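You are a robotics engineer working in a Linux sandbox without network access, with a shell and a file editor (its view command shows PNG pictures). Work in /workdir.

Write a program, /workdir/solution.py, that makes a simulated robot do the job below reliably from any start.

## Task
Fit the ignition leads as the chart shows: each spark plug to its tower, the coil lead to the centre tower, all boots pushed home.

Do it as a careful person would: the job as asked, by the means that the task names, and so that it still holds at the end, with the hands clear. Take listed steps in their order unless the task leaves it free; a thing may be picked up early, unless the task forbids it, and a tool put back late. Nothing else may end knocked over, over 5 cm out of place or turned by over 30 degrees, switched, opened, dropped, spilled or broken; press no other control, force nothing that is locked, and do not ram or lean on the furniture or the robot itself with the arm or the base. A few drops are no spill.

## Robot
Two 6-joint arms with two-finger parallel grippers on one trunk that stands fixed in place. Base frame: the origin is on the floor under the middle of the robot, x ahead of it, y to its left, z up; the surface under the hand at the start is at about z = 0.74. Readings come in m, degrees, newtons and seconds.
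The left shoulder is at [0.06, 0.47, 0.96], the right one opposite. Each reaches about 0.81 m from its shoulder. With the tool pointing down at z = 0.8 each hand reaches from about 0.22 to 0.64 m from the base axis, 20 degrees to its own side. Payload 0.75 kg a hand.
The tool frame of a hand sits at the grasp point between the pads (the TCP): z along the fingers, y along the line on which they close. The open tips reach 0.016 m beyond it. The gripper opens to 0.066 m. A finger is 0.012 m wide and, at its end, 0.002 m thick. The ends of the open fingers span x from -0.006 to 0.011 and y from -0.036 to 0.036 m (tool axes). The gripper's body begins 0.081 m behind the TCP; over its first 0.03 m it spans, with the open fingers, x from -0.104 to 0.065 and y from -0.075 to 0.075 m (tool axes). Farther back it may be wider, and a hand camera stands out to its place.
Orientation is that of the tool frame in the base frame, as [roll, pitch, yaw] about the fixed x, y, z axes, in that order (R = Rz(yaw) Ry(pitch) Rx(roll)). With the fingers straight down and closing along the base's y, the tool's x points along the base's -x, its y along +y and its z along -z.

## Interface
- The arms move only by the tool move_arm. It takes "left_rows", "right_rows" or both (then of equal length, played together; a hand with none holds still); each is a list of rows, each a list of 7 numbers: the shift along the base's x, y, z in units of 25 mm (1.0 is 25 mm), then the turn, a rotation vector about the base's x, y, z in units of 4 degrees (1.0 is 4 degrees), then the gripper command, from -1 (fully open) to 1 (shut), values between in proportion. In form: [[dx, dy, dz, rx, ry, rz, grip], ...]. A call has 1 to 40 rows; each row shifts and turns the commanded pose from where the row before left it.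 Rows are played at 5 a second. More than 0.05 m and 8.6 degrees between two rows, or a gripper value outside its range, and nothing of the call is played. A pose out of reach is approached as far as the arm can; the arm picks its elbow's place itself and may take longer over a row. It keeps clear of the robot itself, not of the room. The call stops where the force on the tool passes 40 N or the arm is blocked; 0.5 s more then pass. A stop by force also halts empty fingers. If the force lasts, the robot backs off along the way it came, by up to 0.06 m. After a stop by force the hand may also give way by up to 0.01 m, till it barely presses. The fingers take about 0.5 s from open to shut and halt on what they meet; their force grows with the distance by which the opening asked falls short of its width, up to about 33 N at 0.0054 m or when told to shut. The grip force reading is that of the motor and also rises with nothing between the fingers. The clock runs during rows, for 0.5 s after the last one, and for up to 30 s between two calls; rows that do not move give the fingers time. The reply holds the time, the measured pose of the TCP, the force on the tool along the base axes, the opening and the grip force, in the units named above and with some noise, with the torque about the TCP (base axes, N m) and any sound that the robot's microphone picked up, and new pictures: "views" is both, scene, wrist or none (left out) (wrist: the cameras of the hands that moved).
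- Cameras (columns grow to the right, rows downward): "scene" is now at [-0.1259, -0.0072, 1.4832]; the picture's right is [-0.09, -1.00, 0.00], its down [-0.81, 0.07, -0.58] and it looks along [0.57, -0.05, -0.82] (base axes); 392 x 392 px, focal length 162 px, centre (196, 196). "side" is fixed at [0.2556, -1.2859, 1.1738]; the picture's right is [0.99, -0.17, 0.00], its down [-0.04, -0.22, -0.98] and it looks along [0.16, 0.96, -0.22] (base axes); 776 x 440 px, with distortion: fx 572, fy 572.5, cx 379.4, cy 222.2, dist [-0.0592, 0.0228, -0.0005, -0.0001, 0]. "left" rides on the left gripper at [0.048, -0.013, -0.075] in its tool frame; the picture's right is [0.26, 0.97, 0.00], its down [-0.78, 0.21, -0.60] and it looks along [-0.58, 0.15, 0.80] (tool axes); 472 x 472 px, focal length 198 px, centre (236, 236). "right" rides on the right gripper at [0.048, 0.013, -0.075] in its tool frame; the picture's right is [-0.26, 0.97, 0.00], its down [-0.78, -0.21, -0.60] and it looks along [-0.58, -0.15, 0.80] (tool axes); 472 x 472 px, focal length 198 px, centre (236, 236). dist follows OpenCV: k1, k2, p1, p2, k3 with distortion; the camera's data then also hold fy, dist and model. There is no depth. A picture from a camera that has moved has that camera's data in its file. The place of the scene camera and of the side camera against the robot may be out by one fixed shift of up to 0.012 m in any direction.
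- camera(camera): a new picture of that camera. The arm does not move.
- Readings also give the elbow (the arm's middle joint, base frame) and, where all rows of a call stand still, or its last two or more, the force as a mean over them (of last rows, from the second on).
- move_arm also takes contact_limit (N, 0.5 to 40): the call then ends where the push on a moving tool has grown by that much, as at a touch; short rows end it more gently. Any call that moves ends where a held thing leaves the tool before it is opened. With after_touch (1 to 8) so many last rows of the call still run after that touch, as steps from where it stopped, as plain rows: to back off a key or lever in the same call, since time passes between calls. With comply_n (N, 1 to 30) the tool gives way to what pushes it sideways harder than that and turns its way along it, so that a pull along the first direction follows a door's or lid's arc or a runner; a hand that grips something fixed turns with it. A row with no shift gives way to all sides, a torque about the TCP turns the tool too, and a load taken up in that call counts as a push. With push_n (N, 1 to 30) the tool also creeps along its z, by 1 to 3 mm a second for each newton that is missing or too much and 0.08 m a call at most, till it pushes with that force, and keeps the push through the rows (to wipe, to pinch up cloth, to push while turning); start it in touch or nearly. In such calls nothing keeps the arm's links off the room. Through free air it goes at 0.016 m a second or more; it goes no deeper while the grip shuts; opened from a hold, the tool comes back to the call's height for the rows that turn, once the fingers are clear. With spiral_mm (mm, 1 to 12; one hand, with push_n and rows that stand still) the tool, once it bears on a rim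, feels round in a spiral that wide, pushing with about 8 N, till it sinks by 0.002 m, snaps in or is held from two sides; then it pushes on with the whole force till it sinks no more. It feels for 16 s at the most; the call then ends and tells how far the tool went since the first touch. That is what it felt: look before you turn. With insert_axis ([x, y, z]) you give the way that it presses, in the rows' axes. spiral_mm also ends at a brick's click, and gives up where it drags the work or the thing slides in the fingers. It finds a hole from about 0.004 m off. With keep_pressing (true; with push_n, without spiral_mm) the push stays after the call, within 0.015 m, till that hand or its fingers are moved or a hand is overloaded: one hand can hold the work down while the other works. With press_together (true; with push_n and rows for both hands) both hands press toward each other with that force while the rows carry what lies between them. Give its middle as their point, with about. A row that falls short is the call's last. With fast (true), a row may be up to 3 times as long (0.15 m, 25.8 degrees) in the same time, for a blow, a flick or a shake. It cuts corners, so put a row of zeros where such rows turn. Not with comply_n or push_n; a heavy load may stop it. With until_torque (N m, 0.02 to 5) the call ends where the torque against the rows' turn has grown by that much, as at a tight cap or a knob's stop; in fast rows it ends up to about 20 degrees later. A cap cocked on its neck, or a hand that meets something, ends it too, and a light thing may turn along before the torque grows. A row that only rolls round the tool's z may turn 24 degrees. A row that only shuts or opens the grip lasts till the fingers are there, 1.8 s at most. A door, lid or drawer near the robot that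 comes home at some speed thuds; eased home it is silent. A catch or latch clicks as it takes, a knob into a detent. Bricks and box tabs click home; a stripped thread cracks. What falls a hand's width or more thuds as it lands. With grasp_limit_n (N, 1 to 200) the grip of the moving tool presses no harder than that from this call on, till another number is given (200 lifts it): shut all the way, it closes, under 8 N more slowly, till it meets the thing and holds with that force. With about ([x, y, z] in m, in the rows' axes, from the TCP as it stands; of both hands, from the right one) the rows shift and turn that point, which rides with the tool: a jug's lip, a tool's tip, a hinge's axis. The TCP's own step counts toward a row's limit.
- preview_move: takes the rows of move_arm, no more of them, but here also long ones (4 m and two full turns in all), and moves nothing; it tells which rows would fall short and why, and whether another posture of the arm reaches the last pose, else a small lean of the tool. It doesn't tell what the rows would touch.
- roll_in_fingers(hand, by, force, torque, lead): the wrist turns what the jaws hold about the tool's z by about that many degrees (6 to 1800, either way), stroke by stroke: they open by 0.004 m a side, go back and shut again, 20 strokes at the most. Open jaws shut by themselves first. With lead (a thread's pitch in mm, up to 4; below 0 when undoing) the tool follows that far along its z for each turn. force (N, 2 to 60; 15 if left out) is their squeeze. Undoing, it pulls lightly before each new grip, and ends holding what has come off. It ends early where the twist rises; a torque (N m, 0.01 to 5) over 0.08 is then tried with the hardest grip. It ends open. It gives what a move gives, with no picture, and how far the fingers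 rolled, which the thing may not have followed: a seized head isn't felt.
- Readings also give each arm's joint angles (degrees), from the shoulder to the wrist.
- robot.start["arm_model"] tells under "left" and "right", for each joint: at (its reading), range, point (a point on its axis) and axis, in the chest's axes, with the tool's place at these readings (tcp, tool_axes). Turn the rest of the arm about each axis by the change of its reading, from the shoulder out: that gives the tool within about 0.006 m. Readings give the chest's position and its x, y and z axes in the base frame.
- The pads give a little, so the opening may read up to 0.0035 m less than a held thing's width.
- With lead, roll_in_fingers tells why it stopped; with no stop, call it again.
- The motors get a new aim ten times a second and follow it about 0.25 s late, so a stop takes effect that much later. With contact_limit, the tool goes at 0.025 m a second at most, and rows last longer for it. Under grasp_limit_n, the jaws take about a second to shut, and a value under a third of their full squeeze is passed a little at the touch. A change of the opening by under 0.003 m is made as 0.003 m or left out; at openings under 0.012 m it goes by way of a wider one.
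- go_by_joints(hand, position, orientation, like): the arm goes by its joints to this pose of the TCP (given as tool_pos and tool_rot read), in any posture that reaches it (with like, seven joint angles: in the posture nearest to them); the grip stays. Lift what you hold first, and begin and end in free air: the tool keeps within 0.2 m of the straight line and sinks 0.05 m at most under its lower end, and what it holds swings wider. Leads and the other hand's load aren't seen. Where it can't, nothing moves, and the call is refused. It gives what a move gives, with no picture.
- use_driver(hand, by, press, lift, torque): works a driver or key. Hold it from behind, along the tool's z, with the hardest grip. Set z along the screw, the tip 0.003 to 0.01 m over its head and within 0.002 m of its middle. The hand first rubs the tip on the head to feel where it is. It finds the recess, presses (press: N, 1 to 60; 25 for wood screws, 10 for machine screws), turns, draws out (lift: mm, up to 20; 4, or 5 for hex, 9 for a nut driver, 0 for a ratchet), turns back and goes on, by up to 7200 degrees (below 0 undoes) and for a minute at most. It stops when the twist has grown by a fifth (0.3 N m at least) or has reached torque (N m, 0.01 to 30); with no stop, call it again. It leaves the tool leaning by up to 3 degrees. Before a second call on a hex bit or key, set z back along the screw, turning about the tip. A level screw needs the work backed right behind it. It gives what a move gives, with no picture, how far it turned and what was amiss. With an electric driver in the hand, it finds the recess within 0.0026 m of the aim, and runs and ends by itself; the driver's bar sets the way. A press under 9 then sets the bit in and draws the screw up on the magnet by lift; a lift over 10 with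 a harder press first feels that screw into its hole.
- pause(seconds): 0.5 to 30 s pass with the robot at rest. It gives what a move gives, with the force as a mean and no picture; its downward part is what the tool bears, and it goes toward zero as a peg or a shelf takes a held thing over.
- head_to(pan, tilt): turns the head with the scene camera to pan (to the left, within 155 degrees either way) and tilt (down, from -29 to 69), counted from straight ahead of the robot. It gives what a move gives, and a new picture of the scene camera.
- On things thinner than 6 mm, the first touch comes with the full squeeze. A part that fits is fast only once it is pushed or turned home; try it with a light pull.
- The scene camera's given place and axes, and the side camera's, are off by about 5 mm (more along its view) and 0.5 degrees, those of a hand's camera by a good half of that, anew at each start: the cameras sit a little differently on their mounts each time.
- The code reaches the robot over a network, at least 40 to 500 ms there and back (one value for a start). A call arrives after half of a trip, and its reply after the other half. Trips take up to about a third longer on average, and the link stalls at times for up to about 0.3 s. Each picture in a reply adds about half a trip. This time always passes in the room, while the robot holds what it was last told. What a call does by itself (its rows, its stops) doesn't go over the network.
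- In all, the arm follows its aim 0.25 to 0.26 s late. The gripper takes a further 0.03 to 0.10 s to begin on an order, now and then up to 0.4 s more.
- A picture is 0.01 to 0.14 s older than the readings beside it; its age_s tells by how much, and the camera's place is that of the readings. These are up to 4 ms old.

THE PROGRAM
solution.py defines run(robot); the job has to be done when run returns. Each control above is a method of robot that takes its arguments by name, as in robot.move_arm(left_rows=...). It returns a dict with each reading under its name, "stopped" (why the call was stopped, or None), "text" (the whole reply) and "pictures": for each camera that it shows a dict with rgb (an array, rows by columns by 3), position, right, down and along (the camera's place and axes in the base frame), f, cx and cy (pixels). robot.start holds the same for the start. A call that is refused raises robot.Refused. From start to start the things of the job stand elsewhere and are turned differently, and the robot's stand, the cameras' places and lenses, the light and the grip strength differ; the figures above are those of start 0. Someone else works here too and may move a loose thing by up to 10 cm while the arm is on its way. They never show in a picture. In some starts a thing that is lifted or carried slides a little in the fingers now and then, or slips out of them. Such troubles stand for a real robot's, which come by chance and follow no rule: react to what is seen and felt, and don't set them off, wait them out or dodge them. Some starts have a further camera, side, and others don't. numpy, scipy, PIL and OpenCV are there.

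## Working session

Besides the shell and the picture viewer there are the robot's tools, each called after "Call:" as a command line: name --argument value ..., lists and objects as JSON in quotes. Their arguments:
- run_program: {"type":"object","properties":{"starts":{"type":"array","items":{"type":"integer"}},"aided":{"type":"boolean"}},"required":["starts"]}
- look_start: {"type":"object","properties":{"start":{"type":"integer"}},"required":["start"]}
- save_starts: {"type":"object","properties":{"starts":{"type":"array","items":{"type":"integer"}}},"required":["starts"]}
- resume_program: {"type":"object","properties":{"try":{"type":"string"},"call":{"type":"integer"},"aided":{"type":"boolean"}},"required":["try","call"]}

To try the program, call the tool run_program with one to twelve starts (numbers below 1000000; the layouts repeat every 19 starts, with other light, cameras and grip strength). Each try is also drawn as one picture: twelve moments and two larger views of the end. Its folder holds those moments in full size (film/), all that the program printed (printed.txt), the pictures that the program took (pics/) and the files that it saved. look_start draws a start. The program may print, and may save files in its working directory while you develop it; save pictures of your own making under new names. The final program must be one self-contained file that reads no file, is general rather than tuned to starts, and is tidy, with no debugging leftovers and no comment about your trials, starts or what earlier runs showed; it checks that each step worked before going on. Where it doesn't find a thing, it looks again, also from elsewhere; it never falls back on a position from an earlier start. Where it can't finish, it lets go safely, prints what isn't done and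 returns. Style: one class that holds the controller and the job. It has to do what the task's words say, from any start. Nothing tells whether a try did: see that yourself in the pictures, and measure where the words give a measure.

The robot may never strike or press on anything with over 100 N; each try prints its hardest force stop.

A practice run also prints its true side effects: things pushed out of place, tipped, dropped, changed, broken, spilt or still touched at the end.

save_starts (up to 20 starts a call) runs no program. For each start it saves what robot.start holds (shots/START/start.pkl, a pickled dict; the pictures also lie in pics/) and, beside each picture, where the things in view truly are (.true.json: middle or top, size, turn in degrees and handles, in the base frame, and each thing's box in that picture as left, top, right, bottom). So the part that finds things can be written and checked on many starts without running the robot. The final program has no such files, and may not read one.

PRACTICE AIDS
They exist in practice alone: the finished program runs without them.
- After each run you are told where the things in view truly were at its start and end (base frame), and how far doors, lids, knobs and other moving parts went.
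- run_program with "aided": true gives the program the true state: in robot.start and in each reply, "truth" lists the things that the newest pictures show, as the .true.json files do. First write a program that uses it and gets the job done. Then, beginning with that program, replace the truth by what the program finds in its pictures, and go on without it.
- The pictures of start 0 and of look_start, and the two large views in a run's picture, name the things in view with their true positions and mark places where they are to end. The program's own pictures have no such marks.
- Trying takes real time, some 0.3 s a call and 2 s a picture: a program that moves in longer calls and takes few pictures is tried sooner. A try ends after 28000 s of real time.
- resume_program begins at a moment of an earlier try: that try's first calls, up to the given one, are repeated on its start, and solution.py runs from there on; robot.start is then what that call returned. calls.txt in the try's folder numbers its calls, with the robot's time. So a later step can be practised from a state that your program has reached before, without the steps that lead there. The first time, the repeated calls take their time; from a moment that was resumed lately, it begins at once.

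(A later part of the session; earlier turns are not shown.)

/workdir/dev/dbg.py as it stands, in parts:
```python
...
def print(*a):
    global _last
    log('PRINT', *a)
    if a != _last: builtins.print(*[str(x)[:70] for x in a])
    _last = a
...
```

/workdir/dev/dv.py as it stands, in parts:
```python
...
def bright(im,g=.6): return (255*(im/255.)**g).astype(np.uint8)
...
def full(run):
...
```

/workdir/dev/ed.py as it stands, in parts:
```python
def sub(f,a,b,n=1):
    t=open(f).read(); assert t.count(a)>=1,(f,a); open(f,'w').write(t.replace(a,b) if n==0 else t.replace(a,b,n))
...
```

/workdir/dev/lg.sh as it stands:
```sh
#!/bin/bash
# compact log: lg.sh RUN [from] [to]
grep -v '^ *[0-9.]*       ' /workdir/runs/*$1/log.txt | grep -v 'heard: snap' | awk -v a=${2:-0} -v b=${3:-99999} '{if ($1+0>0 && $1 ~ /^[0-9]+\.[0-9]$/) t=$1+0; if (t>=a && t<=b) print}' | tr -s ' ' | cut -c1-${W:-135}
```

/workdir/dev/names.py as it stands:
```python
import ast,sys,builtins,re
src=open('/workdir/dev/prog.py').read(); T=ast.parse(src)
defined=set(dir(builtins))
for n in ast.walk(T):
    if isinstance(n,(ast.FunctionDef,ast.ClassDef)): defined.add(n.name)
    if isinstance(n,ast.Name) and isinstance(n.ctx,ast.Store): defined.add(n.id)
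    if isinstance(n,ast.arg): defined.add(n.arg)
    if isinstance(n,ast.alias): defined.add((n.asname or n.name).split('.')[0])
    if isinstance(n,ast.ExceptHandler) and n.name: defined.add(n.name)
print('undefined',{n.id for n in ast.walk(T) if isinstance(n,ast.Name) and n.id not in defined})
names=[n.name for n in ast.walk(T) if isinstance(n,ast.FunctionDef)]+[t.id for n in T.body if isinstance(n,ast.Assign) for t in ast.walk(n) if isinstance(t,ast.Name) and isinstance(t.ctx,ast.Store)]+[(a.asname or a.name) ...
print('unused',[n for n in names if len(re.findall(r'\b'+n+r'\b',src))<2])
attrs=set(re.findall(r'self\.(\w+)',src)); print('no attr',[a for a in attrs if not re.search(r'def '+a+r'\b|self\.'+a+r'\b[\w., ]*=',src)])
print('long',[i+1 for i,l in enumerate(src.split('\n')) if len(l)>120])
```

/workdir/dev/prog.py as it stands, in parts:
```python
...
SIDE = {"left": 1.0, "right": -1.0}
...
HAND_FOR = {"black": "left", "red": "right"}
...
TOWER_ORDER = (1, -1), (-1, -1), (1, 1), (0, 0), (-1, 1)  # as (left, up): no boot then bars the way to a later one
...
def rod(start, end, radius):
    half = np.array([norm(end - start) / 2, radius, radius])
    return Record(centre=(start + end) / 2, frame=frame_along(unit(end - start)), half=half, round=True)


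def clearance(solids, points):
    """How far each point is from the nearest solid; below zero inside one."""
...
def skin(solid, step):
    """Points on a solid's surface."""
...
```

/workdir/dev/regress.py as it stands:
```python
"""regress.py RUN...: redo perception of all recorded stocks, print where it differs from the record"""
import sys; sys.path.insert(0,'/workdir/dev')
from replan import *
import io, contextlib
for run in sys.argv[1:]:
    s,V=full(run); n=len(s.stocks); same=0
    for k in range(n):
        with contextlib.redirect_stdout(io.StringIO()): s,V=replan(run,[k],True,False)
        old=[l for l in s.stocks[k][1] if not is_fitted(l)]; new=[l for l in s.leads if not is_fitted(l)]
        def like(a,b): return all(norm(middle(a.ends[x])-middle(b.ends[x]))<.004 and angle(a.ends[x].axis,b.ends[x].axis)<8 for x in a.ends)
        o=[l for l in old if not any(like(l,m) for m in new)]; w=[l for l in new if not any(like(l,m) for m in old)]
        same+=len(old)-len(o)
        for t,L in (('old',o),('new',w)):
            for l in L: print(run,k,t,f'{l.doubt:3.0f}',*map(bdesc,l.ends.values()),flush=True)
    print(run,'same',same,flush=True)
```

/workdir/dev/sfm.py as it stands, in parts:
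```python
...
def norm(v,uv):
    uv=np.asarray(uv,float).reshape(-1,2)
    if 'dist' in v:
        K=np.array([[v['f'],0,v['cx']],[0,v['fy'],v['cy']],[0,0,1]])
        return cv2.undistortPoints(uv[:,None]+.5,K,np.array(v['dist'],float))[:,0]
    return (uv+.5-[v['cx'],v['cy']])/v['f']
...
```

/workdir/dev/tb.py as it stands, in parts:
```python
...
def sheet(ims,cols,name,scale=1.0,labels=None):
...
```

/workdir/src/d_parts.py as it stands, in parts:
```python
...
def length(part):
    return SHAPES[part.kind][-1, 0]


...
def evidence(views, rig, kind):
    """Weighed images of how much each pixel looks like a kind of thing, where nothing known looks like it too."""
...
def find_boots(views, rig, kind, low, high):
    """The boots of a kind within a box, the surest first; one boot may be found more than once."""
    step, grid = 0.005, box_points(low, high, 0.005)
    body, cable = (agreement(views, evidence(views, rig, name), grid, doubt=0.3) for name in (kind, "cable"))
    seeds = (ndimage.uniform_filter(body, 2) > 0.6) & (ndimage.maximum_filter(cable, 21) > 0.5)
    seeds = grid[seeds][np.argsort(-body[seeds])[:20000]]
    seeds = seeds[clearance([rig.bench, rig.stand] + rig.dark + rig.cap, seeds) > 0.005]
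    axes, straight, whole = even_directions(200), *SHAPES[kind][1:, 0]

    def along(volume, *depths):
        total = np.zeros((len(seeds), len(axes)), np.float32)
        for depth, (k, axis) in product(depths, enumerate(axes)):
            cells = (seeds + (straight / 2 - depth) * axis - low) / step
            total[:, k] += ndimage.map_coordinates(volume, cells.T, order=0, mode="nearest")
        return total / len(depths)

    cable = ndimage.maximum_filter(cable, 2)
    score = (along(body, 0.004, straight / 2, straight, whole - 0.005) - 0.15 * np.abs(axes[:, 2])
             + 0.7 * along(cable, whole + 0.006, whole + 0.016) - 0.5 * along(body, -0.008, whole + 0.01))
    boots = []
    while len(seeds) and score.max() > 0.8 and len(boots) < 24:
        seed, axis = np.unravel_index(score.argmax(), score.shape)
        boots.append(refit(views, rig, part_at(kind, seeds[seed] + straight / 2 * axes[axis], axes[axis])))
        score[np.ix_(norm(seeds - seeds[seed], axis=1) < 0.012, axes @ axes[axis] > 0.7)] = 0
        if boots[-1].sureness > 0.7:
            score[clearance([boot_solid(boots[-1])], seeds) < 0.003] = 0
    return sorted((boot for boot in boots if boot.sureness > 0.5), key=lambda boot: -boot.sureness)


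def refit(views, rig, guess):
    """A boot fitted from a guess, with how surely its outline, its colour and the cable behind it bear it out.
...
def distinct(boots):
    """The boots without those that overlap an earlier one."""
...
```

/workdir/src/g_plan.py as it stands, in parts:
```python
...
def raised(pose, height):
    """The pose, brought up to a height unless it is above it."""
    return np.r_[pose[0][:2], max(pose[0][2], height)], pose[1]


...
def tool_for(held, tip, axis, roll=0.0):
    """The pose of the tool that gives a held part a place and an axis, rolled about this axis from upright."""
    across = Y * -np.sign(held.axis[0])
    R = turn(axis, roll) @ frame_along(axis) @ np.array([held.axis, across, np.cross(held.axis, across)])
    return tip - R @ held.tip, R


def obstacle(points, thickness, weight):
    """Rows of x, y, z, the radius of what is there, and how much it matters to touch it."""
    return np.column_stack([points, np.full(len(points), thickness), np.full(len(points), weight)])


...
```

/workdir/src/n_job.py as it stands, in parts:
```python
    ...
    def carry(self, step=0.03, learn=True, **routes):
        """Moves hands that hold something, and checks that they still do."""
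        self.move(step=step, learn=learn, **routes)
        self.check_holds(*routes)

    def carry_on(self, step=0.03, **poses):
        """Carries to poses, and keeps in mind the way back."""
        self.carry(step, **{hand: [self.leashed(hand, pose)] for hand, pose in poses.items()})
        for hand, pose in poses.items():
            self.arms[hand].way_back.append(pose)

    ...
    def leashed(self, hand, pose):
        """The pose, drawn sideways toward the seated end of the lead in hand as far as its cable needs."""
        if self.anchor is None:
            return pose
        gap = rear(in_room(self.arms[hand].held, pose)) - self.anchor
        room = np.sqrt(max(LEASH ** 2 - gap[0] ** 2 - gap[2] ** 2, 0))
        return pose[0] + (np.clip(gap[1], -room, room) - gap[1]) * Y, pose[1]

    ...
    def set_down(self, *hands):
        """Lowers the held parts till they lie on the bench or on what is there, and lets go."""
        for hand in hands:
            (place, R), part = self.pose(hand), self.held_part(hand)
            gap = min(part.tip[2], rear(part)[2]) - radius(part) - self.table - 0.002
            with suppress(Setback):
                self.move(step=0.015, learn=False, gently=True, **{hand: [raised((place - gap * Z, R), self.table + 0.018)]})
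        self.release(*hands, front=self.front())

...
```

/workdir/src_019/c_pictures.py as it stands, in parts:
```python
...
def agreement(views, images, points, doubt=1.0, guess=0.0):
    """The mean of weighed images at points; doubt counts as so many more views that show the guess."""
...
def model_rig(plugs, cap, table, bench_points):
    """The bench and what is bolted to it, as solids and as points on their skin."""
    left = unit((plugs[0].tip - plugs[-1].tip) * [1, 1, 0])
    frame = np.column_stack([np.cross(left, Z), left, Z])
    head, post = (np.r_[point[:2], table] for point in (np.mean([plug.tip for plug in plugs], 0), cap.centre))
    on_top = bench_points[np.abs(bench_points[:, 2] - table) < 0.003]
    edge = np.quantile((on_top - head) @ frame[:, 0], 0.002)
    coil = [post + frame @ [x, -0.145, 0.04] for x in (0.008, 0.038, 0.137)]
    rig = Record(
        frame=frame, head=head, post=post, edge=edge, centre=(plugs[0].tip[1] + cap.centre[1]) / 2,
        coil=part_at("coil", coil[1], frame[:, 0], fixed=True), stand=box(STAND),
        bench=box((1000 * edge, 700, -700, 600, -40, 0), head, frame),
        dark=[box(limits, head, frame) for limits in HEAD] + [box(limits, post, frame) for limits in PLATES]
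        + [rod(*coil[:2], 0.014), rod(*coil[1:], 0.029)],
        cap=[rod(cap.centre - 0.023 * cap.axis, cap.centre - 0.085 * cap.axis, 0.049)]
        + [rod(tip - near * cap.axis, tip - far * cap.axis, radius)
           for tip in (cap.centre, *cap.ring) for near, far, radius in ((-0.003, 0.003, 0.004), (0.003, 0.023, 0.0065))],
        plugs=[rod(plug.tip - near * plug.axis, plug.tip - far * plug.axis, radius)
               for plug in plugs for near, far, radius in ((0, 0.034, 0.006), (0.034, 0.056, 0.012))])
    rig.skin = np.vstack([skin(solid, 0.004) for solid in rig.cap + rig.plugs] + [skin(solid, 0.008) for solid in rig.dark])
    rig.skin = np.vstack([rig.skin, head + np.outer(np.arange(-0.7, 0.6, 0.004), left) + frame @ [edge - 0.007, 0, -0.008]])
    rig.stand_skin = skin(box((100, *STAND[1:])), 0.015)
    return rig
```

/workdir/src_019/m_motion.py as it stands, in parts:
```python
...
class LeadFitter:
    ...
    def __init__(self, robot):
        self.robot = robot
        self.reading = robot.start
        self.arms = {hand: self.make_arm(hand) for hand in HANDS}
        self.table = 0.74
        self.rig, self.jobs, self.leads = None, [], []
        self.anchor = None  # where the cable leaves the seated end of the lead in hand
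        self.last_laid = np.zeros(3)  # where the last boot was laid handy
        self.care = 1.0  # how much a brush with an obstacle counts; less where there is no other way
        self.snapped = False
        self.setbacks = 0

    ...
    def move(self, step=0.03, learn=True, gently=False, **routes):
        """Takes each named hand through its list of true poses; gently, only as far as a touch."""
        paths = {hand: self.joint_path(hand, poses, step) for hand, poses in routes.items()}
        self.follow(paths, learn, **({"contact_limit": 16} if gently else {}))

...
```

```bash
cd /workdir; cat > /tmp/e.py <<'E'
import sys; sys.path.insert(0,'/workdir/dev')
from ed import *
D='/workdir/src/d_parts.py'
sub(D,'''    return sorted((boot for boot in boots if boot.sureness > 0.5), key=lambda boot: -boot.sureness)
''','''    boots = [refit(views, rig, boot) for boot in boots if boot.sureness > 0.4]
    return sorted((boot for boot in boots if boot.sureness > 0.5), key=lambda boot: -boot.sureness)
''')
E
python3 /tmp/e.py; dev/build.sh x4.py;  export OMP_NUM_THREADS=1; rm /tmp/reg_*; (timeout 560 python3 dev/regress.py 020_start68 020_start56 020_start43 020_start50 > /tmp/reg_a.txt &  timeout 560 python3 dev/regress.py 020_start66 019_start52 019_start54 020_start45 > /tmp/reg_b.txt; wait); cut -c1-120 /tmp/reg_*.txt
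```

```text
020_start68 0 old   0 b[365 430 745]h101e-0s0.94 r[468 -106 749]h-71e-5s0.95
020_start68 0 new   0 b[365 428 747]h101e1s0.92 r[466 -107 750]h-79e-0s0.95
020_start68 2 old   1 b[276 328 747]h121e-2s0.92 r[452 -185 752]h-82e13s0.91
020_start68 2 new   1 b[276 328 747]h121e-2s0.92 r[453 -185 749]h-75e1s0.89
020_start68 3 old   1 b[320 434 745]h89e0s0.94 r[302 -112 749]h-91e1s0.95
020_start68 3 old   1 b[277 328 747]h120e-2s0.92 r[452 -185 751]h-82e12s0.82
020_start68 3 old   0 b[371 427 745]h76e0s0.91 r[368 -111 749]h-80e-1s0.95
020_start68 3 new   1 b[320 433 747]h89e0s0.92 r[368 -111 749]h-80e-0s0.95
020_start68 3 new   0 b[277 328 747]h120e-2s0.92 r[454 -185 749]h-74e-0s0.79
020_start68 3 new   1 b[370 426 747]h76e0s0.91 r[302 -112 749]h-92e0s0.95
020_start68 4 old   0 b[320 434 746]h89e1s0.94 r[370 -101 750]h-67e-1s0.95
020_start68 4 old   0 b[372 420 747]h67e-1s0.90 r[302 -111 749]h-92e1s0.94
020_start68 4 new   1 b[320 433 747]h89e0s0.93 r[302 -111 749]h-92e-0s0.94
020_start68 4 new   0 b[372 419 747]h67e-0s0.88 r[370 -101 750]h-68e0s0.93
020_start68 5 old   1 b[279 330 747]h114e-2s0.93 r[452 -185 751]h-79e9s0.89
020_start68 5 new   1 b[279 330 747]h114e-1s0.93 r[453 -185 750]h-74e0s0.88
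020_start68 8 old   2 b[324 224 749]h96e-6s0.92 r[413 -276 756]h-58e-30s0.75
020_start68 8 new   2 b[324 224 750]h96e-6s0.93 r[415 -276 755]h-67e-25s0.87
020_start68 9 old  40 b[463 276 749]h3e-8s0.73 r[181 282 415]h97e-69GUESS
020_start68 9 new  40 b[463 276 749]h4e-5s0.73 r[182 287 414]h99e-68GUESS
020_start68 10 old  40 b[463 276 749]h3e-6s0.65 r[182 283 412]h100e-73GUESS
020_start68 10 new  40 b[454 279 779]h12e46s0.65 r[183 282 417]h88e-73GUESS
020_start68 15 old  40 b[463 276 749]h3e-7s0.74 r[182 284 415]h93e-53GUESS
020_start68 15 new   0 b[463 276 749]h4e-4s0.72 r[180 253 412]h174e-84s0.58
020_start68 19 old  40 b[463 276 749]h3e-7s0.75 r[182 280 410]h98e-71GUESS
020_start68 19 new  40 b[462 276 749]h3e-5s0.75 r[180 276 409]h102e-77GUESS
020_start68 20 old  40 b[463 276 749]h3e-7s0.76 r[181 272 410]h98e-79GUESS
020_start68 20 new   0 b[463 276 750]h3e-5s0.76 r[180 253 412]h174e-84s0.62
020_start68 same 35
020_start56 0 old   0 b[401 375 748]h94e-0s0.95 r[445 -168 748]h-73e-13s0.95
020_start56 0 new   0 b[401 375 748]h94e-0s0.95 r[443 -169 750]h-87e1s0.95
020_start56 1 old   0 b[401 375 748]h95e0s0.95 r[445 -168 748]h-72e-13s0.95
020_start56 1 old   0 b[374 317 748]h92e0s0.85 r[490 -213 747]h-61e-12s0.96
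020_start56 1 new   1 b[401 375 748]h94e0s0.95 r[443 -168 749]h-85e-1s0.95
020_start56 1 new   1 b[374 317 748]h92e0s0.86 r[488 -214 749]h-74e-1s0.96
020_start56 4 old   0 b[401 375 748]h95e0s0.95 r[442 -169 747]h-70e-13s0.96
020_start56 4 new   0 b[401 375 748]h95e0s0.94 r[440 -169 749]h-86e0s0.96
020_start56 same 30
020_start43 2 old   1 b[379 330 751]h92e2s0.95 r[469 -205 752]h-69e-2s0.96
020_start43 2 new   1 b[379 330 751]h92e2s0.94 r[467 -205 754]h-77e6s0.96
020_start43 same 22
020_start50 2 old   1 b[417 313 747]h87e-1s0.95 r[392 -229 749]h-88e-4s0.96
020_start50 2 new   1 b[417 313 748]h87e-0s0.94 r[391 -229 750]h-95e2s0.95
020_start66 same 28
019_start52 0 old   0 b[409 355 748]h93e-1s0.93 r[455 -185 747]h-70e-10s0.96
019_start52 0 old   0 b[357 265 768]h97e7s0.74 r[410 -272 749]h-79e-7s0.97
019_start52 0 new   1 b[409 355 748]h93e-1s0.93 r[452 -185 750]h-86e3s0.96
019_start52 0 new   1 b[357 265 768]h96e7s0.75 r[410 -272 749]h-87e-0s0.96
019_start52 1 old   0 b[350 268 751]h89e-14s0.66 r[360 -273 750]h-86e-6s0.94
019_start52 1 new   1 b[351 269 748]h90e-2s0.74 r[360 -274 749]h-89e-0s0.92
019_start52 same 12
019_start54 same 25
020_start45 same 15
```

```bash
cd /workdir; cat runs/01[6-9]*/log.txt runs/020*/log.txt | grep "^PRINT" | sed 's/[0-9]\+/N/g' | cut -c1-90 | sort | uniq -c | sort -rn; grep -l "not of one" runs/01[6-9]*/log.txt runs/020*/log.txt
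```

```text
     40 PRINT Setback: the cap, the plugs or the chart are not seen
     36 PRINT Setback: nothing that is seen can be taken for the lead of plug N
     31 PRINT All leads are fitted and home.
     22 PRINT Setback: nothing that is seen can be taken for the coil lead
      9 PRINT Setback: a black boot is no longer where it was seen
      7 PRINT Setback: something bars the way of the right hand
      3 PRINT Setback: the two boots are not of one lead
      3 PRINT Setback: stopped in row N (left hand): the held thing left the tool; the commanded p
      3 PRINT Not fitted: the lead of plug N.
      2 PRINT Setback: stopped in row N (right hand): the force on the tool passed its limit at N 
      2 PRINT Setback: stopped in row N (right hand): the arm was blocked; the commanded pose is n
      2 PRINT Setback: a red boot is no longer where it was seen
      2 PRINT Not fitted: the coil lead.
      1 PRINT Setback: the right hand has no good hold
      1 PRINT Setback: the left hand holds its boot so that it cannot be pushed home
      1 PRINT Setback: the left hand has no good hold
      1 PRINT Setback: stopped in row N (right hand): the held thing left the tool; the commanded 
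      1 PRINT Setback: stopped in row N (left hand): the force on the tool passed its limit at N N
      1 PRINT Setback: something bars the way of the left hand
      1 PRINT Setback: a hand fell short of its aim
      1 PRINT Not fitted: any lead.
runs/017_start10/log.txt
runs/018_start37/log.txt
runs/020_start68/log.txt
```

```bash
cd /workdir; W=130 dev/lg.sh 020_start68 1094 1700 | grep -v "SIGHT\|PUSH\|held" | head -50; cat > dev/t.py <<'E'
import sys; sys.path.insert(0,'/workdir/dev')
from dv import *
s,V=full('020_start68')
ims=[]
for k in (10,):
    ns,L=s.stocks[k]
    ims+= [bright(V[n].rgb) for n in (ns[0],ns[2],ns[8],ns[10])]
    print((L[-1].course[::3]*1000).round())
sheet(ims,4,'a')
E
python3 dev/t.py
```

```text
1094.0 STOCK 9 cpu 8s views 228 - 239
1094.0 plan r[359 -373 750]h-179e0s0.97 0.7
1094.0 FIT the coil lead
1094.0 PICK right r[359 -373 750]h-179e0s0.97 cost 0.7 slant 60 head -179 roll 0 front 0.395
1175.3 PRESS right from -6 to 16.2 on True snapped True 12:6 13:9 14:12 16:15 !
1205.0 STOCK 10 cpu 8s views 255 - 266
1205.0 plan b[463 276 749]h3e-6s0.65 2.7
1205.0 plan r[182 283 412]h100e-73GUESS None
1205.0 spot [300 -267 750] 1.2+0.6 7s
1205.0 DRAG? None 0s
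PRINT Setback: nothing that is seen can be taken for the lead of plug 4
1245.0 STOCK 11 cpu 15s views 267 - 278
1245.0 plan b[463 276 749]h3e-8s0.76 2.6
1245.0 plan r[180 253 412]h177e-83s0.64 None
1245.0 spot [299 -232 750] 0.7+0.7 7s
1245.0 DRAG? None 5s
PRINT Setback: nothing that is seen can be taken for the lead of plug 4
1297.0 STOCK 12 cpu 15s views 279 - 290
1297.0 plan b[463 276 749]h4e-6s0.77 1.9
1297.0 plan r[180 253 412]h177e-84s0.62 None
1297.0 spot [299 -232 750] 0.7+0.4 5s
1297.0 DRAG? None 5s
PRINT Setback: nothing that is seen can be taken for the lead of plug 4
1347.1 STOCK 13 cpu 14s views 291 - 302
1347.1 plan b[463 276 749]h3e-7s0.76 1.9
1347.1 plan r[180 253 413]h160e-83s0.52 None
1347.1 spot [299 -232 750] 0.7+0.3 4s
1347.1 DRAG? None 5s
PRINT Setback: nothing that is seen can be taken for the lead of plug 4
1394.4 STOCK 14 cpu 14s views 303 - 314
1394.4 plan b[463 276 749]h3e-8s0.74 1.8
1394.4 plan r[180 253 412]h179e-84s0.62 None
1394.4 spot [299 -231 750] 0.7+0.4 3s
1394.4 DRAG? None 5s
PRINT Setback: nothing that is seen can be taken for the lead of plug 4
1441.5 STOCK 15 cpu 9s views 315 - 326
1441.5 plan b[463 276 749]h3e-7s0.74 1.9
1441.5 plan r[182 284 415]h93e-53GUESS None
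1441.5 spot [299 -232 750] 0.7+0.4 5s
1441.5 DRAG? None 0s
PRINT Setback: nothing that is seen can be taken for the lead of plug 4
1480.3 STOCK 16 cpu 13s views 327 - 338
1480.3 plan b[463 276 749]h3e-7s0.74 1.9
1480.3 plan r[180 254 412]h-178e-84s0.58 None
1480.3 spot [299 -232 750] 0.7+0.3 3s
1480.3 DRAG? None 4s
PRINT Setback: nothing that is seen can be taken for the lead of plug 4
1526.1 STOCK 17 cpu 15s views 339 - 350
1526.1 plan b[463 276 749]h3e-7s0.73 1.9
1526.1 plan r[180 253 412]h-169e-84s0.64 None
[[429. 274. 753.]
 [400. 271. 756.]
 [371. 267. 760.]
 [341. 266. 763.]
 [313. 261. 757.]
 [285. 260. 746.]
 [259. 264. 733.]
 [244. 258. 709.]
 [234. 254. 681.]
 [216. 256. 658.]
 [205. 258. 631.]
 [202. 254. 601.]
 [198. 253. 572.]
 [192. 253. 543.]
 [186. 257. 514.]
 [183. 263. 485.]
 [184. 270. 457.]]
```

View /workdir/v/a.png

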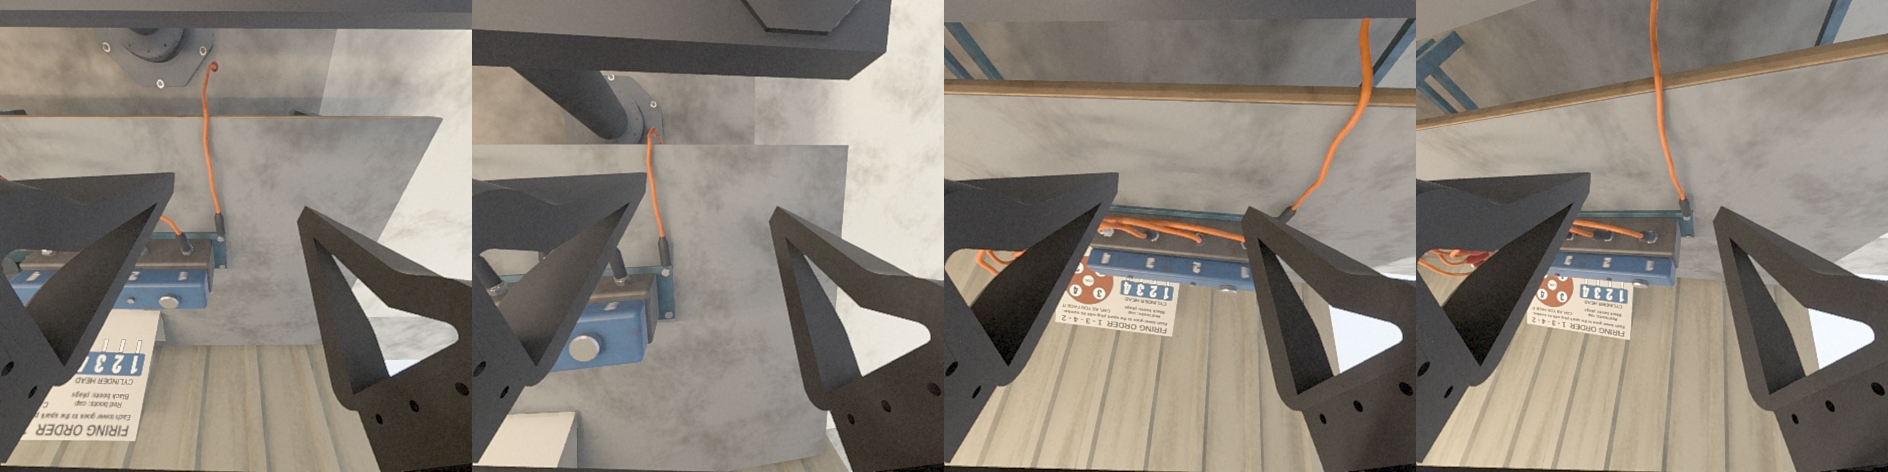

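```bash
cd /workdir; python3 dev/names.py; grep -n '.\{121,\}' src/*.py
```

```text
undefined set()
unused ['__init__']
no attr []
long [434, 437, 438, 651, 1281, 1358, 1383, 1397, 1450, 1539, 1554, 1585, 1684, 1728]
src/c_pictures.py:151:           for tip in (cap.centre, *cap.ring) for near, far, radius in ((-0.003, 0.003, 0.004), (0.003, 0.023, 0.0065))],
src/c_pictures.py:154:    rig.skin = np.vstack([skin(solid, 0.004) for solid in rig.cap + rig.plugs] + [skin(solid, 0.008) for solid in rig.dark])
src/c_pictures.py:155:    rig.skin = np.vstack([rig.skin, head + np.outer(np.arange(-0.7, 0.6, 0.004), left) + frame @ [edge - 0.007, 0, -0.008]])
src/d_parts.py:211:    cable = agreement(views, evidence(views, rig, "cable"), behind, doubt=0.2) * (clearance([rig.bench], behind) > -0.001)
src/m_motion.py:208:        """Finds the errors of the joint readings and camera mounts that make the views agree, and the table's height."""
src/n_job.py:21:        self.jobs = [Record(name=name, sockets=sockets, boots={}, tries=0) for name, sockets in map(jobs.get, TOWER_ORDER)]
src/n_job.py:46:        ends = {kind: distinct(boot for boot in boots if boot.kind == kind)[:sum(kind in job.sockets for job in self.jobs)]
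src/n_job.py:60:        return np.vstack([obstacle(points, 0, 10), obstacle(self.rig.stand_skin, 0.018, 10), *others]) * [1, 1, 1, 1, self.care]
src/n_job.py:113:                 for k in range(3, len(course) - 12) if (k < 15 or k % 3 == 0) and (heights[k] < 0.02 or not boot.guessed)]
src/n_job.py:202:                self.move(step=0.015, learn=False, gently=True, **{hand: [raised((place - gap * Z, R), self.table + 0.018)]})
src/n_job.py:217:            self.carry(step=0.02, **{hand: [self.leashed(hand, way.pop())] for hand, way in ways.items() if len(way) > stage})
src/n_job.py:248:            self.carry_on(**{hand: tool_for(arm.held, np.array([lane, y + arm.side * (half + length(arm.held)), z]), arm.side * Y)
src/n_job.py:347:        """Takes a lead by boots that are not home, brings them before their sockets, and pushes them on, black first."""
src/n_job.py:391:        return own or sorted(loose, key=lambda lead: all(norm(end.tip - self.last_laid) > 0.02 for end in lead.ends.values()))
```

```bash
cd /workdir; cat > /tmp/e.py <<'E'
import sys; sys.path.insert(0,'/workdir/dev')
from ed import *
C='/workdir/src/c_pictures.py';G='/workdir/src/g_plan.py'; N='/workdir/src/n_job.py'; D='/workdir/src/d_parts.py'; M='/workdir/src/m_motion.py'
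sub(C,'''        + [rod(tip - near * cap.axis, tip - far * cap.axis, radius)
           for tip in (cap.centre, *cap.ring) for near, far, radius in ((-0.003, 0.003, 0.004), (0.003, 0.023, 0.0065))],
        plugs=[rod(plug.tip - near * plug.axis, plug.tip - far * plug.axis, radius)
               for plug in plugs for near, far, radius in ((0, 0.034, 0.006), (0.034, 0.056, 0.012))])
    rig.skin = np.vstack([skin(solid, 0.004) for solid in rig.cap + rig.plugs] + [skin(solid, 0.008) for solid in rig.dark])
    rig.skin = np.vstack([rig.skin, head + np.outer(np.arange(-0.7, 0.6, 0.004), left) + frame @ [edge - 0.007, 0, -0.008]])
''','''        + [rod(tip - near * cap.axis, tip - far * cap.axis, size)
           for tip in (cap.centre, *cap.ring) for near, far, size in ((-0.003, 0.003, 0.004), (0.003, 0.023, 0.0065))],
        plugs=[rod(plug.tip - near * plug.axis, plug.tip - far * plug.axis, size)
               for plug in plugs for near, far, size in ((0, 0.034, 0.006), (0.034, 0.056, 0.012))])
    brink = head + np.outer(np.arange(-0.7, 0.6, 0.004), left) + frame @ [edge - 0.007, 0, -0.008]
    rig.skin = np.vstack([skin(solid, 0.004) for solid in rig.cap + rig.plugs]
                         + [skin(solid, 0.008) for solid in rig.dark] + [brink])
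''')
sub(D,'''    cable = agreement(views, evidence(views, rig, "cable"), behind, doubt=0.2) * (clearance([rig.bench], behind) > -0.001)
''','''    cable = agreement(views, evidence(views, rig, "cable"), behind, doubt=0.2)
    cable *= clearance([rig.bench], behind) > -0.001
''')
sub(M,'''"""Finds the errors of the joint readings and camera mounts that make the views agree, and the table's height."""''','''"""Finds the errors of joint readings and camera mounts that make the views agree, and the bench's height."""''')
sub(N,'''        self.jobs = [Record(name=name, sockets=sockets, boots={}, tries=0) for name, sockets in map(jobs.get, TOWER_ORDER)]
''','''        self.jobs = [Record(name=name, sockets=sockets, boots={}, tries=0)
                     for name, sockets in map(jobs.get, TOWER_ORDER)]
''')
sub(N,'''        ends = {kind: distinct(boot for boot in boots if boot.kind == kind)[:sum(kind in job.sockets for job in self.jobs)]
                for kind in HAND_FOR}
''','''        counts = {kind: sum(kind in job.sockets for job in self.jobs) for kind in HAND_FOR}
        ends = {kind: distinct(boot for boot in boots if boot.kind == kind)[:count] for kind, count in counts.items()}
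''')
sub(N,'''        return np.vstack([obstacle(points, 0, 10), obstacle(self.rig.stand_skin, 0.018, 10), *others]) * [1, 1, 1, 1, self.care]
''','''        fixed = obstacle(points, 0, 10), obstacle(self.rig.stand_skin, 0.018, 10)
        return np.vstack([*fixed, *others]) * [1, 1, 1, 1, self.care]
''')
sub(N,'''                 for k in range(3, len(course) - 12) if (k < 15 or k % 3 == 0) and (heights[k] < 0.02 or not boot.guessed)]
''','''                 for k in range(3, len(course) - 12)
                 if (k < 15 or k % 3 == 0) and (heights[k] < 0.02 or not boot.guessed)]
''')
sub(N,'''            with suppress(Setback):
                self.move(step=0.015, learn=False, gently=True, **{hand: [raised((place - gap * Z, R), self.table + 0.018)]})
''','''            lying = raised((place - gap * Z, R), self.table + 0.018)
            with suppress(Setback):
                self.move(step=0.015, learn=False, gently=True, **{hand: [lying]})
''')
sub(N,'''            self.carry(step=0.02, **{hand: [self.leashed(hand, way.pop())] for hand, way in ways.items() if len(way) > stage})
''','''            poses = {hand: way.pop() for hand, way in ways.items() if len(way) > stage}
            self.carry(step=0.02, **{hand: [self.leashed(hand, pose)] for hand, pose in poses.items()})
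''')
sub(N,'''            self.carry_on(**{hand: tool_for(arm.held, np.array([lane, y + arm.side * (half + length(arm.held)), z]), arm.side * Y)
                             for hand, arm in self.arms.items() if hand in hands})
''','''            self.carry_on(**{hand: tool_for(held, [lane, y, z] + (half + length(held)) * way, way)
                             for hand in hands for held, way in [(self.arms[hand].held, SIDE[hand] * Y)]})
''')
sub(N,'''"""Takes a lead by boots that are not home, brings them before their sockets, and pushes them on, black first."""''','''"""Takes a lead by the boots that are not home, and pushes them onto their sockets, the black one first."""''')
sub(N,'''        return own or sorted(loose, key=lambda lead: all(norm(end.tip - self.last_laid) > 0.02 for end in lead.ends.values()))
''','''        loose.sort(key=lambda lead: all(norm(end.tip - self.last_laid) > 0.02 for end in lead.ends.values()))
        return own or loose
''')
sub(M,"# where the last boot was laid handy","# where a boot was last laid down")
E
python3 /tmp/e.py; dev/build.sh x4.py; python3 dev/names.py; python3 dev/replan.py 020_start56:0:n | tail -2
```

```text
undefined set()
unused ['__init__']
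no attr []
long []
   DRAG? 1.8 1.8 b[440 257 748]h96e0s0.95 3s
  PICK b[440 257 748]h96e0s0.95 cost 1.8 slant 120 head 96 op 25
```

Call:
run_program --starts '[87,72,71,79,73,78,86,85,75,106]'

```text
start 87: the program ran to its end; ended at 849 s after 606 calls; force stops 0; side effects: none; picture: runs/021_start87/film.png
truly, at the start (base frame, m): plug lead middle [0.314, 0.155, 0.745]; plug boot middle [0.324, 0.425, 0.749], turned -2.0 degrees; tower boot middle [0.305, -0.107, 0.75], turned 178.0 degrees; plug lead middle [0.338, -0.029, 0.746]; plug boot middle [0.389, 0.236, 0.755], turned -17.0 degrees; tower boot middle [0.315, -0.289, 0.75], turned 176.0 degrees; plug lead middle [0.42, 0.154, 0.745]; plug boot middle [0.371, 0.42, 0.749], turned 10.0 degrees; tower boot middle [0.468, -0.103, 0.75], turned -170.0 degrees; plug lead middle [0.381, 0.07, 0.745]; plug boot middle [0.283, 0.32, 0.75], turned 26.0 degrees; tower boot middle [0.454, -0.181, 0.75], turned -165.0 degrees; coil lead middle [0.449, -0.411, 0.753]; tower boot middle [0.366, -0.375, 0.75], turned 91.0 degrees
truly, at the end (base frame, m): plug lead middle [0.369, -0.16, 0.907]; plug boot middle [0.457, -0.06, 0.817], turned -108.0 degrees; tower boot middle [0.518, -0.243, 0.882], turned -150.0 degrees; plug lead middle [0.407, 0.005, 0.842]; plug boot middle [0.457, 0.209, 0.817], turned -136.0 degrees; tower boot middle [0.484, -0.197, 0.85], turned -178.0 degrees; plug lead middle [0.378, -0.059, 0.86]; plug boot middle [0.457, 0.12, 0.817], turned -135.0 degrees; tower boot middle [0.484, -0.243, 0.849], turned -176.0 degrees; plug lead middle [0.369, -0.096, 0.888]; plug boot middle [0.457, 0.03, 0.817], turned -120.0 degrees; tower boot middle [0.517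, -0.197, 0.882], turned 178.0 degrees; coil lead middle [0.448, -0.297, 0.838]; tower boot middle [0.501, -0.221, 0.866], turned 160.0 degrees
All leads are fitted and home.

start 72: the program ran to its end; ended at 877 s after 636 calls; force stops 0; side effects: none; picture: runs/021_start72/film.png
truly, at the start (base frame, m): plug lead middle [0.316, 0.052, 0.745]; plug boot middle [0.313, 0.322, 0.749], turned 0.0 degrees; tower boot middle [0.318, -0.21, 0.75], turned -180.0 degrees; plug lead middle [0.354, -0.013, 0.745]; plug boot middle [0.354, 0.257, 0.749], turned 0.0 degrees; tower boot middle [0.354, -0.275, 0.75], turned -180.0 degrees; plug lead middle [0.406, 0.083, 0.745]; plug boot middle [0.388, 0.351, 0.749], turned 7.0 degrees; tower boot middle [0.372, -0.174, 0.75], turned 163.0 degrees; plug lead middle [0.459, -0.037, 0.745]; plug boot middle [0.449, 0.233, 0.749], turned 2.0 degrees; tower boot middle [0.469, -0.299, 0.75], turned -179.0 degrees; coil lead middle [0.413, -0.383, 0.753]; tower boot middle [0.313, -0.327, 0.75], turned 85.0 degrees
truly, at the end (base frame, m): plug lead middle [0.37, -0.159, 0.91]; plug boot middle [0.457, -0.06, 0.817], turned -106.0 degrees; tower boot middle [0.518, -0.243, 0.882], turned -151.0 degrees; plug lead middle [0.371, -0.097, 0.893]; plug boot middle [0.457, 0.03, 0.817], turned -119.0 degrees; tower boot middle [0.518, -0.197, 0.882], turned -157.0 degrees; plug lead middle [0.374, -0.065, 0.865]; plug boot middle [0.457, 0.12, 0.817], turned -135.0 degrees; tower boot middle [0.484, -0.243, 0.849], turned -139.0 degrees; plug lead middle [0.394, 0.003, 0.848]; plug boot middle [0.457, 0.21, 0.817], turned -135.0 degrees; tower boot middle [0.484, -0.196, 0.849], turned -151.0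 degrees; coil lead middle [0.447, -0.295, 0.836]; tower boot middle [0.501, -0.22, 0.866], turned 156.0 degrees
All leads are fitted and home.

start 71: the program ran to its end; ended at 859 s after 646 calls; force stops 0; side effects: none; picture: runs/021_start71/film.png
truly, at the start (base frame, m): plug lead middle [0.301, 0.024, 0.745]; plug boot middle [0.301, 0.294, 0.749], turned 0.0 degrees; tower boot middle [0.3, -0.238, 0.75], turned 180.0 degrees; plug lead middle [0.354, -0.013, 0.745]; plug boot middle [0.354, 0.257, 0.749], turned 0.0 degrees; tower boot middle [0.354, -0.275, 0.75], turned -180.0 degrees; plug lead middle [0.429, 0.074, 0.745]; plug boot middle [0.413, 0.343, 0.749], turned 3.0 degrees; tower boot middle [0.447, -0.188, 0.75], turned -176.0 degrees; plug lead middle [0.391, -0.013, 0.747]; plug boot middle [0.36, 0.254, 0.768], turned 32.0 degrees; tower boot middle [0.404, -0.274, 0.75], turned -179.0 degrees; coil lead middle [0.444, -0.409, 0.753]; tower boot middle [0.356, -0.377, 0.75], turned 95.0 degrees
truly, at the end (base frame, m): plug lead middle [0.369, -0.16, 0.908]; plug boot middle [0.457, -0.059, 0.817], turned -108.0 degrees; tower boot middle [0.517, -0.244, 0.883], turned 168.0 degrees; plug lead middle [0.369, -0.097, 0.892]; plug boot middle [0.457, 0.03, 0.817], turned -119.0 degrees; tower boot middle [0.517, -0.197, 0.882], turned -164.0 degrees; plug lead middle [0.415, 0.002, 0.838]; plug boot middle [0.456, 0.21, 0.817], turned -137.0 degrees; tower boot middle [0.484, -0.196, 0.849], turned -151.0 degrees; plug lead middle [0.374, -0.062, 0.864]; plug boot middle [0.457, 0.12, 0.817], turned -123.0 degrees; tower boot middle [0.484, -0.243, 0.849], turned 137.0 degrees; coil lead middle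 [0.448, -0.294, 0.837]; tower boot middle [0.501, -0.22, 0.866], turned 150.0 degrees
All leads are fitted and home.

start 79: the program ran to its end; ended at 942 s after 621 calls; force stops 0; side effects: none; picture: runs/021_start79/film.png
truly, at the start (base frame, m): plug lead middle [0.311, 0.06, 0.745]; plug boot middle [0.308, 0.33, 0.749], turned 0.0 degrees; tower boot middle [0.313, -0.202, 0.75], turned -180.0 degrees; plug lead middle [0.345, -0.019, 0.745]; plug boot middle [0.357, 0.251, 0.749], turned -3.0 degrees; tower boot middle [0.333, -0.281, 0.75], turned 177.0 degrees; plug lead middle [0.442, 0.073, 0.749]; plug boot middle [0.445, 0.343, 0.749], turned -180.0 degrees; tower boot middle [0.439, -0.188, 0.751], turned 18.0 degrees; plug lead middle [0.486, -0.047, 0.75]; plug boot middle [0.432, 0.218, 0.75], turned -162.0 degrees; tower boot middle [0.537, -0.304, 0.75], turned -172.0 degrees; coil lead middle [0.424, -0.39, 0.753]; tower boot middle [0.333, -0.341, 0.75], turned 94.0 degrees
truly, at the end (base frame, m): plug lead middle [0.371, -0.159, 0.911]; plug boot middle [0.457, -0.06, 0.817], turned -111.0 degrees; tower boot middle [0.518, -0.243, 0.882], turned -149.0 degrees; plug lead middle [0.37, -0.096, 0.893]; plug boot middle [0.457, 0.03, 0.817], turned -128.0 degrees; tower boot middle [0.517, -0.197, 0.882], turned -177.0 degrees; plug lead middle [0.422, 0.005, 0.837]; plug boot middle [0.457, 0.21, 0.817], turned 41.0 degrees; tower boot middle [0.484, -0.196, 0.85], turned 32.0 degrees; plug lead middle [0.377, -0.063, 0.867]; plug boot middle [0.457, 0.12, 0.817], turned 44.0 degrees; tower boot middle [0.484, -0.243, 0.849], turned 31.0 degrees; coil lead middle [0.447, -0.294, 0.835]; tower boot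 middle [0.501, -0.221, 0.866], turned 154.0 degrees
All leads are fitted and home.

start 73: the program ran to its end; ended at 1031 s after 599 calls; force stops 0; side effects: none; picture: runs/021_start73/film.png
truly, at the start (base frame, m): plug lead middle [0.32, 0.094, 0.745]; plug boot middle [0.336, 0.364, 0.749], turned -3.0 degrees; tower boot middle [0.304, -0.167, 0.75], turned 177.0 degrees; plug lead middle [0.359, -0.023, 0.745]; plug boot middle [0.36, 0.247, 0.749], turned 0.0 degrees; tower boot middle [0.358, -0.285, 0.75], turned 180.0 degrees; plug lead middle [0.403, 0.15, 0.748]; plug boot middle [0.484, 0.393, 0.749], turned -3.0 degrees; tower boot middle [0.222, -0.016, 0.728], turned 72.0 degrees; plug lead middle [0.45, -0.096, 0.745]; plug boot middle [0.42, 0.173, 0.749], turned 6.0 degrees; tower boot middle [0.483, -0.356, 0.75], turned -169.0 degrees; coil lead middle [0.425, -0.399, 0.753]; tower boot middle [0.327, -0.361, 0.75], turned 97.0 degrees
truly, at the end (base frame, m): plug lead middle [0.37, -0.16, 0.909]; plug boot middle [0.457, -0.06, 0.817], turned -108.0 degrees; tower boot middle [0.518, -0.244, 0.883], turned -150.0 degrees; plug lead middle [0.369, -0.097, 0.891]; plug boot middle [0.457, 0.03, 0.817], turned -114.0 degrees; tower boot middle [0.517, -0.197, 0.882], turned -177.0 degrees; plug lead middle [0.436, 0.006, 0.871]; plug boot middle [0.457, 0.21, 0.817], turned 79.0 degrees; tower boot middle [0.484, -0.196, 0.85], turned -10.0 degrees; plug lead middle [0.374, -0.062, 0.862]; plug boot middle [0.457, 0.12, 0.817], turned -136.0 degrees; tower boot middle [0.484, -0.243, 0.849], turned 142.0 degrees; coil lead middle [0.447, -0.294, 0.835]; tower boot middle [0.501, -0.221, 0.866], turned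 151.0 degrees
All leads are fitted and home.

start 78: the program ran to its end; ended at 1138 s after 689 calls; force stops 0; side effects: none; picture: runs/021_start78/film.png
truly, at the start (base frame, m): plug lead middle [0.311, 0.043, 0.745]; plug boot middle [0.305, 0.313, 0.749], turned 1.0 degrees; tower boot middle [0.317, -0.219, 0.75], turned -179.0 degrees; plug lead middle [0.354, -0.013, 0.745]; plug boot middle [0.354, 0.257, 0.749], turned 0.0 degrees; tower boot middle [0.354, -0.275, 0.75], turned 180.0 degrees; plug lead middle [0.357, 0.133, 0.746]; plug boot middle [0.364, 0.391, 0.749], turned 14.0 degrees; tower boot middle [0.244, -0.091, 0.732], turned 102.0 degrees; plug lead middle [0.46, -0.038, 0.745]; plug boot middle [0.416, 0.229, 0.749], turned 11.0 degrees; tower boot middle [0.505, -0.295, 0.75], turned -167.0 degrees; coil lead middle [0.45, -0.416, 0.754]; tower boot middle [0.359, -0.386, 0.75], turned 88.0 degrees
truly, at the end (base frame, m): plug lead middle [0.371, -0.159, 0.911]; plug boot middle [0.457, -0.06, 0.817], turned -109.0 degrees; tower boot middle [0.518, -0.243, 0.882], turned -167.0 degrees; plug lead middle [0.37, -0.097, 0.894]; plug boot middle [0.457, 0.03, 0.817], turned -119.0 degrees; tower boot middle [0.518, -0.197, 0.882], turned -154.0 degrees; plug lead middle [0.374, -0.063, 0.864]; plug boot middle [0.457, 0.12, 0.817], turned -135.0 degrees; tower boot middle [0.484, -0.243, 0.849], turned 179.0 degrees; plug lead middle [0.399, 0.004, 0.846]; plug boot middle [0.457, 0.21, 0.817], turned -135.0 degrees; tower boot middle [0.484, -0.196, 0.849], turned -131.0 degrees; coil lead middle [0.447, -0.296, 0.838]; tower boot middle [0.501, -0.22, 0.866], turned 152.0 degrees
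Setback: something bars the way of the right hand
All leads are fitted and home.

start 86: the program ran to its end; ended at 1356 s after 815 calls; force stops 0; side effects: none; picture: runs/021_start86/film.png
truly, at the start (base frame, m): plug lead middle [0.326, 0.088, 0.745]; plug boot middle [0.34, 0.358, 0.749], turned -3.0 degrees; tower boot middle [0.311, -0.173, 0.75], turned 177.0 degrees; plug lead middle [0.354, -0.013, 0.745]; plug boot middle [0.354, 0.257, 0.749], turned 0.0 degrees; tower boot middle [0.354, -0.275, 0.75], turned -180.0 degrees; plug lead middle [0.38, 0.104, 0.749]; plug boot middle [0.437, 0.344, 0.749], turned 7.0 degrees; tower boot middle [0.203, -0.05, 0.705], turned -55.0 degrees; plug lead middle [0.359, -0.011, 0.754]; plug boot middle [0.387, 0.252, 0.749], turned 164.0 degrees; tower boot middle [0.408, -0.264, 0.751], turned -171.0 degrees; coil lead middle [0.439, -0.386, 0.753]; tower boot middle [0.374, -0.327, 0.75], turned 88.0 degrees
truly, at the end (base frame, m): plug lead middle [0.368, -0.155, 0.908]; plug boot middle [0.457, -0.06, 0.817], turned -108.0 degrees; tower boot middle [0.517, -0.243, 0.882], turned 170.0 degrees; plug lead middle [0.369, -0.096, 0.892]; plug boot middle [0.457, 0.03, 0.817], turned -116.0 degrees; tower boot middle [0.518, -0.196, 0.882], turned -162.0 degrees; plug lead middle [0.367, -0.068, 0.878]; plug boot middle [0.463, 0.01, 0.842], turned 54.0 degrees; tower boot middle [0.484, -0.196, 0.85], turned 6.0 degrees; plug lead middle [0.374, -0.065, 0.862]; plug boot middle [0.457, 0.12, 0.817], turned -100.0 degrees; tower boot middle [0.484, -0.243, 0.849], turned -133.0 degrees; coil lead middle [0.448, -0.292, 0.834]; tower boot middle [0.501, -0.221, 0.866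], turned 153.0 degrees
Setback: nothing that is seen can be taken for the lead of plug 1
Not fitted: the lead of plug 1.

start 85: the program ran to its end; ended at 878 s after 636 calls; force stops 0; side effects: none; picture: runs/021_start85/film.png
truly, at the start (base frame, m): plug lead middle [0.316, 0.123, 0.745]; plug boot middle [0.308, 0.393, 0.749], turned 1.0 degrees; tower boot middle [0.322, -0.139, 0.75], turned -179.0 degrees; plug lead middle [0.352, -0.01, 0.745]; plug boot middle [0.343, 0.26, 0.749], turned 2.0 degrees; tower boot middle [0.361, -0.272, 0.75], turned -178.0 degrees; plug lead middle [0.364, 0.098, 0.745]; plug boot middle [0.353, 0.368, 0.749], turned 2.0 degrees; tower boot middle [0.374, -0.164, 0.75], turned -178.0 degrees; plug lead middle [0.468, -0.055, 0.745]; plug boot middle [0.458, 0.215, 0.749], turned 2.0 degrees; tower boot middle [0.479, -0.317, 0.75], turned -178.0 degrees; coil lead middle [0.447, -0.403, 0.753]; tower boot middle [0.375, -0.357, 0.75], turned 90.0 degrees
truly, at the end (base frame, m): plug lead middle [0.371, -0.16, 0.911]; plug boot middle [0.457, -0.06, 0.817], turned -106.0 degrees; tower boot middle [0.518, -0.243, 0.882], turned -149.0 degrees; plug lead middle [0.369, -0.097, 0.892]; plug boot middle [0.457, 0.03, 0.817], turned -119.0 degrees; tower boot middle [0.517, -0.197, 0.882], turned -155.0 degrees; plug lead middle [0.374, -0.061, 0.864]; plug boot middle [0.457, 0.12, 0.817], turned -135.0 degrees; tower boot middle [0.484, -0.243, 0.849], turned 138.0 degrees; plug lead middle [0.395, 0.004, 0.847]; plug boot middle [0.457, 0.21, 0.817], turned -135.0 degrees; tower boot middle [0.484, -0.196, 0.849], turned -133.0 degrees; coil lead middle [0.448, -0.293, 0.835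]; tower boot middle [0.501, -0.221, 0.866], turned 148.0 degrees
All leads are fitted and home.

start 75: the program ran to its end; ended at 901 s after 635 calls; force stops 0; side effects: none; picture: runs/021_start75/film.png
truly, at the start (base frame, m): plug lead middle [0.322, 0.052, 0.745]; plug boot middle [0.322, 0.322, 0.749], turned 0.0 degrees; tower boot middle [0.322, -0.21, 0.75], turned 180.0 degrees; plug lead middle [0.36, -0.034, 0.745]; plug boot middle [0.358, 0.236, 0.749], turned 0.0 degrees; tower boot middle [0.362, -0.296, 0.75], turned -180.0 degrees; plug lead middle [0.425, 0.099, 0.745]; plug boot middle [0.403, 0.369, 0.749], turned 5.0 degrees; tower boot middle [0.446, -0.162, 0.75], turned -175.0 degrees; plug lead middle [0.469, -0.018, 0.745]; plug boot middle [0.442, 0.251, 0.749], turned 6.0 degrees; tower boot middle [0.495, -0.279, 0.75], turned -174.0 degrees; coil lead middle [0.429, -0.41, 0.753]; tower boot middle [0.322, -0.384, 0.75], turned 94.0 degrees
truly, at the end (base frame, m): plug lead middle [0.37, -0.16, 0.908]; plug boot middle [0.457, -0.06, 0.817], turned -108.0 degrees; tower boot middle [0.518, -0.243, 0.882], turned -151.0 degrees; plug lead middle [0.369, -0.098, 0.89]; plug boot middle [0.457, 0.03, 0.817], turned -136.0 degrees; tower boot middle [0.517, -0.197, 0.882], turned -150.0 degrees; plug lead middle [0.377, -0.068, 0.862]; plug boot middle [0.457, 0.12, 0.817], turned -135.0 degrees; tower boot middle [0.484, -0.243, 0.849], turned -150.0 degrees; plug lead middle [0.413, 0.004, 0.838]; plug boot middle [0.457, 0.21, 0.817], turned -137.0 degrees; tower boot middle [0.484, -0.196, 0.849], turned -169.0 degrees; coil lead middle [0.448, -0.297, 0.839]; tower boot middle [0.501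, -0.22, 0.866], turned 152.0 degrees
All leads are fitted and home.

start 106: the program ran to its end; ended at 1108 s after 597 calls; force stops 2, the hardest at 45 N; side effects: none; picture: runs/021_start106/film.png
truly, at the start (base frame, m): plug lead middle [0.314, 0.155, 0.745]; plug boot middle [0.324, 0.425, 0.749], turned -2.0 degrees; tower boot middle [0.305, -0.107, 0.75], turned 178.0 degrees; plug lead middle [0.338, -0.029, 0.746]; plug boot middle [0.389, 0.236, 0.755], turned -17.0 degrees; tower boot middle [0.315, -0.289, 0.75], turned 176.0 degrees; plug lead middle [0.42, 0.154, 0.745]; plug boot middle [0.371, 0.42, 0.749], turned 10.0 degrees; tower boot middle [0.468, -0.103, 0.75], turned -170.0 degrees; plug lead middle [0.381, 0.07, 0.745]; plug boot middle [0.283, 0.32, 0.75], turned 26.0 degrees; tower boot middle [0.454, -0.181, 0.75], turned -165.0 degrees; coil lead middle [0.449, -0.411, 0.753]; tower boot middle [0.366, -0.375, 0.75], turned 91.0 degrees
truly, at the end (base frame, m): plug lead middle [0.369, -0.161, 0.906]; plug boot middle [0.457, -0.06, 0.817], turned -108.0 degrees; tower boot middle [0.518, -0.243, 0.882], turned -151.0 degrees; plug lead middle [0.41, 0.009, 0.846]; plug boot middle [0.457, 0.209, 0.817], turned -137.0 degrees; tower boot middle [0.484, -0.197, 0.85], turned -177.0 degrees; plug lead middle [0.38, -0.059, 0.859]; plug boot middle [0.457, 0.12, 0.817], turned -136.0 degrees; tower boot middle [0.484, -0.243, 0.849], turned -149.0 degrees; plug lead middle [0.368, -0.099, 0.888]; plug boot middle [0.455, 0.03, 0.818], turned -105.0 degrees; tower boot middle [0.517, -0.197, 0.882], turned 168.0 degrees; coil lead middle [0.448, -0.296, 0.84]; tower boot middle [0.501, -0.22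, 0.866], turned 151.0 degrees
Setback: stopped in row 4 (left hand): the force on the tool passed it
All leads are fitted and home.
```

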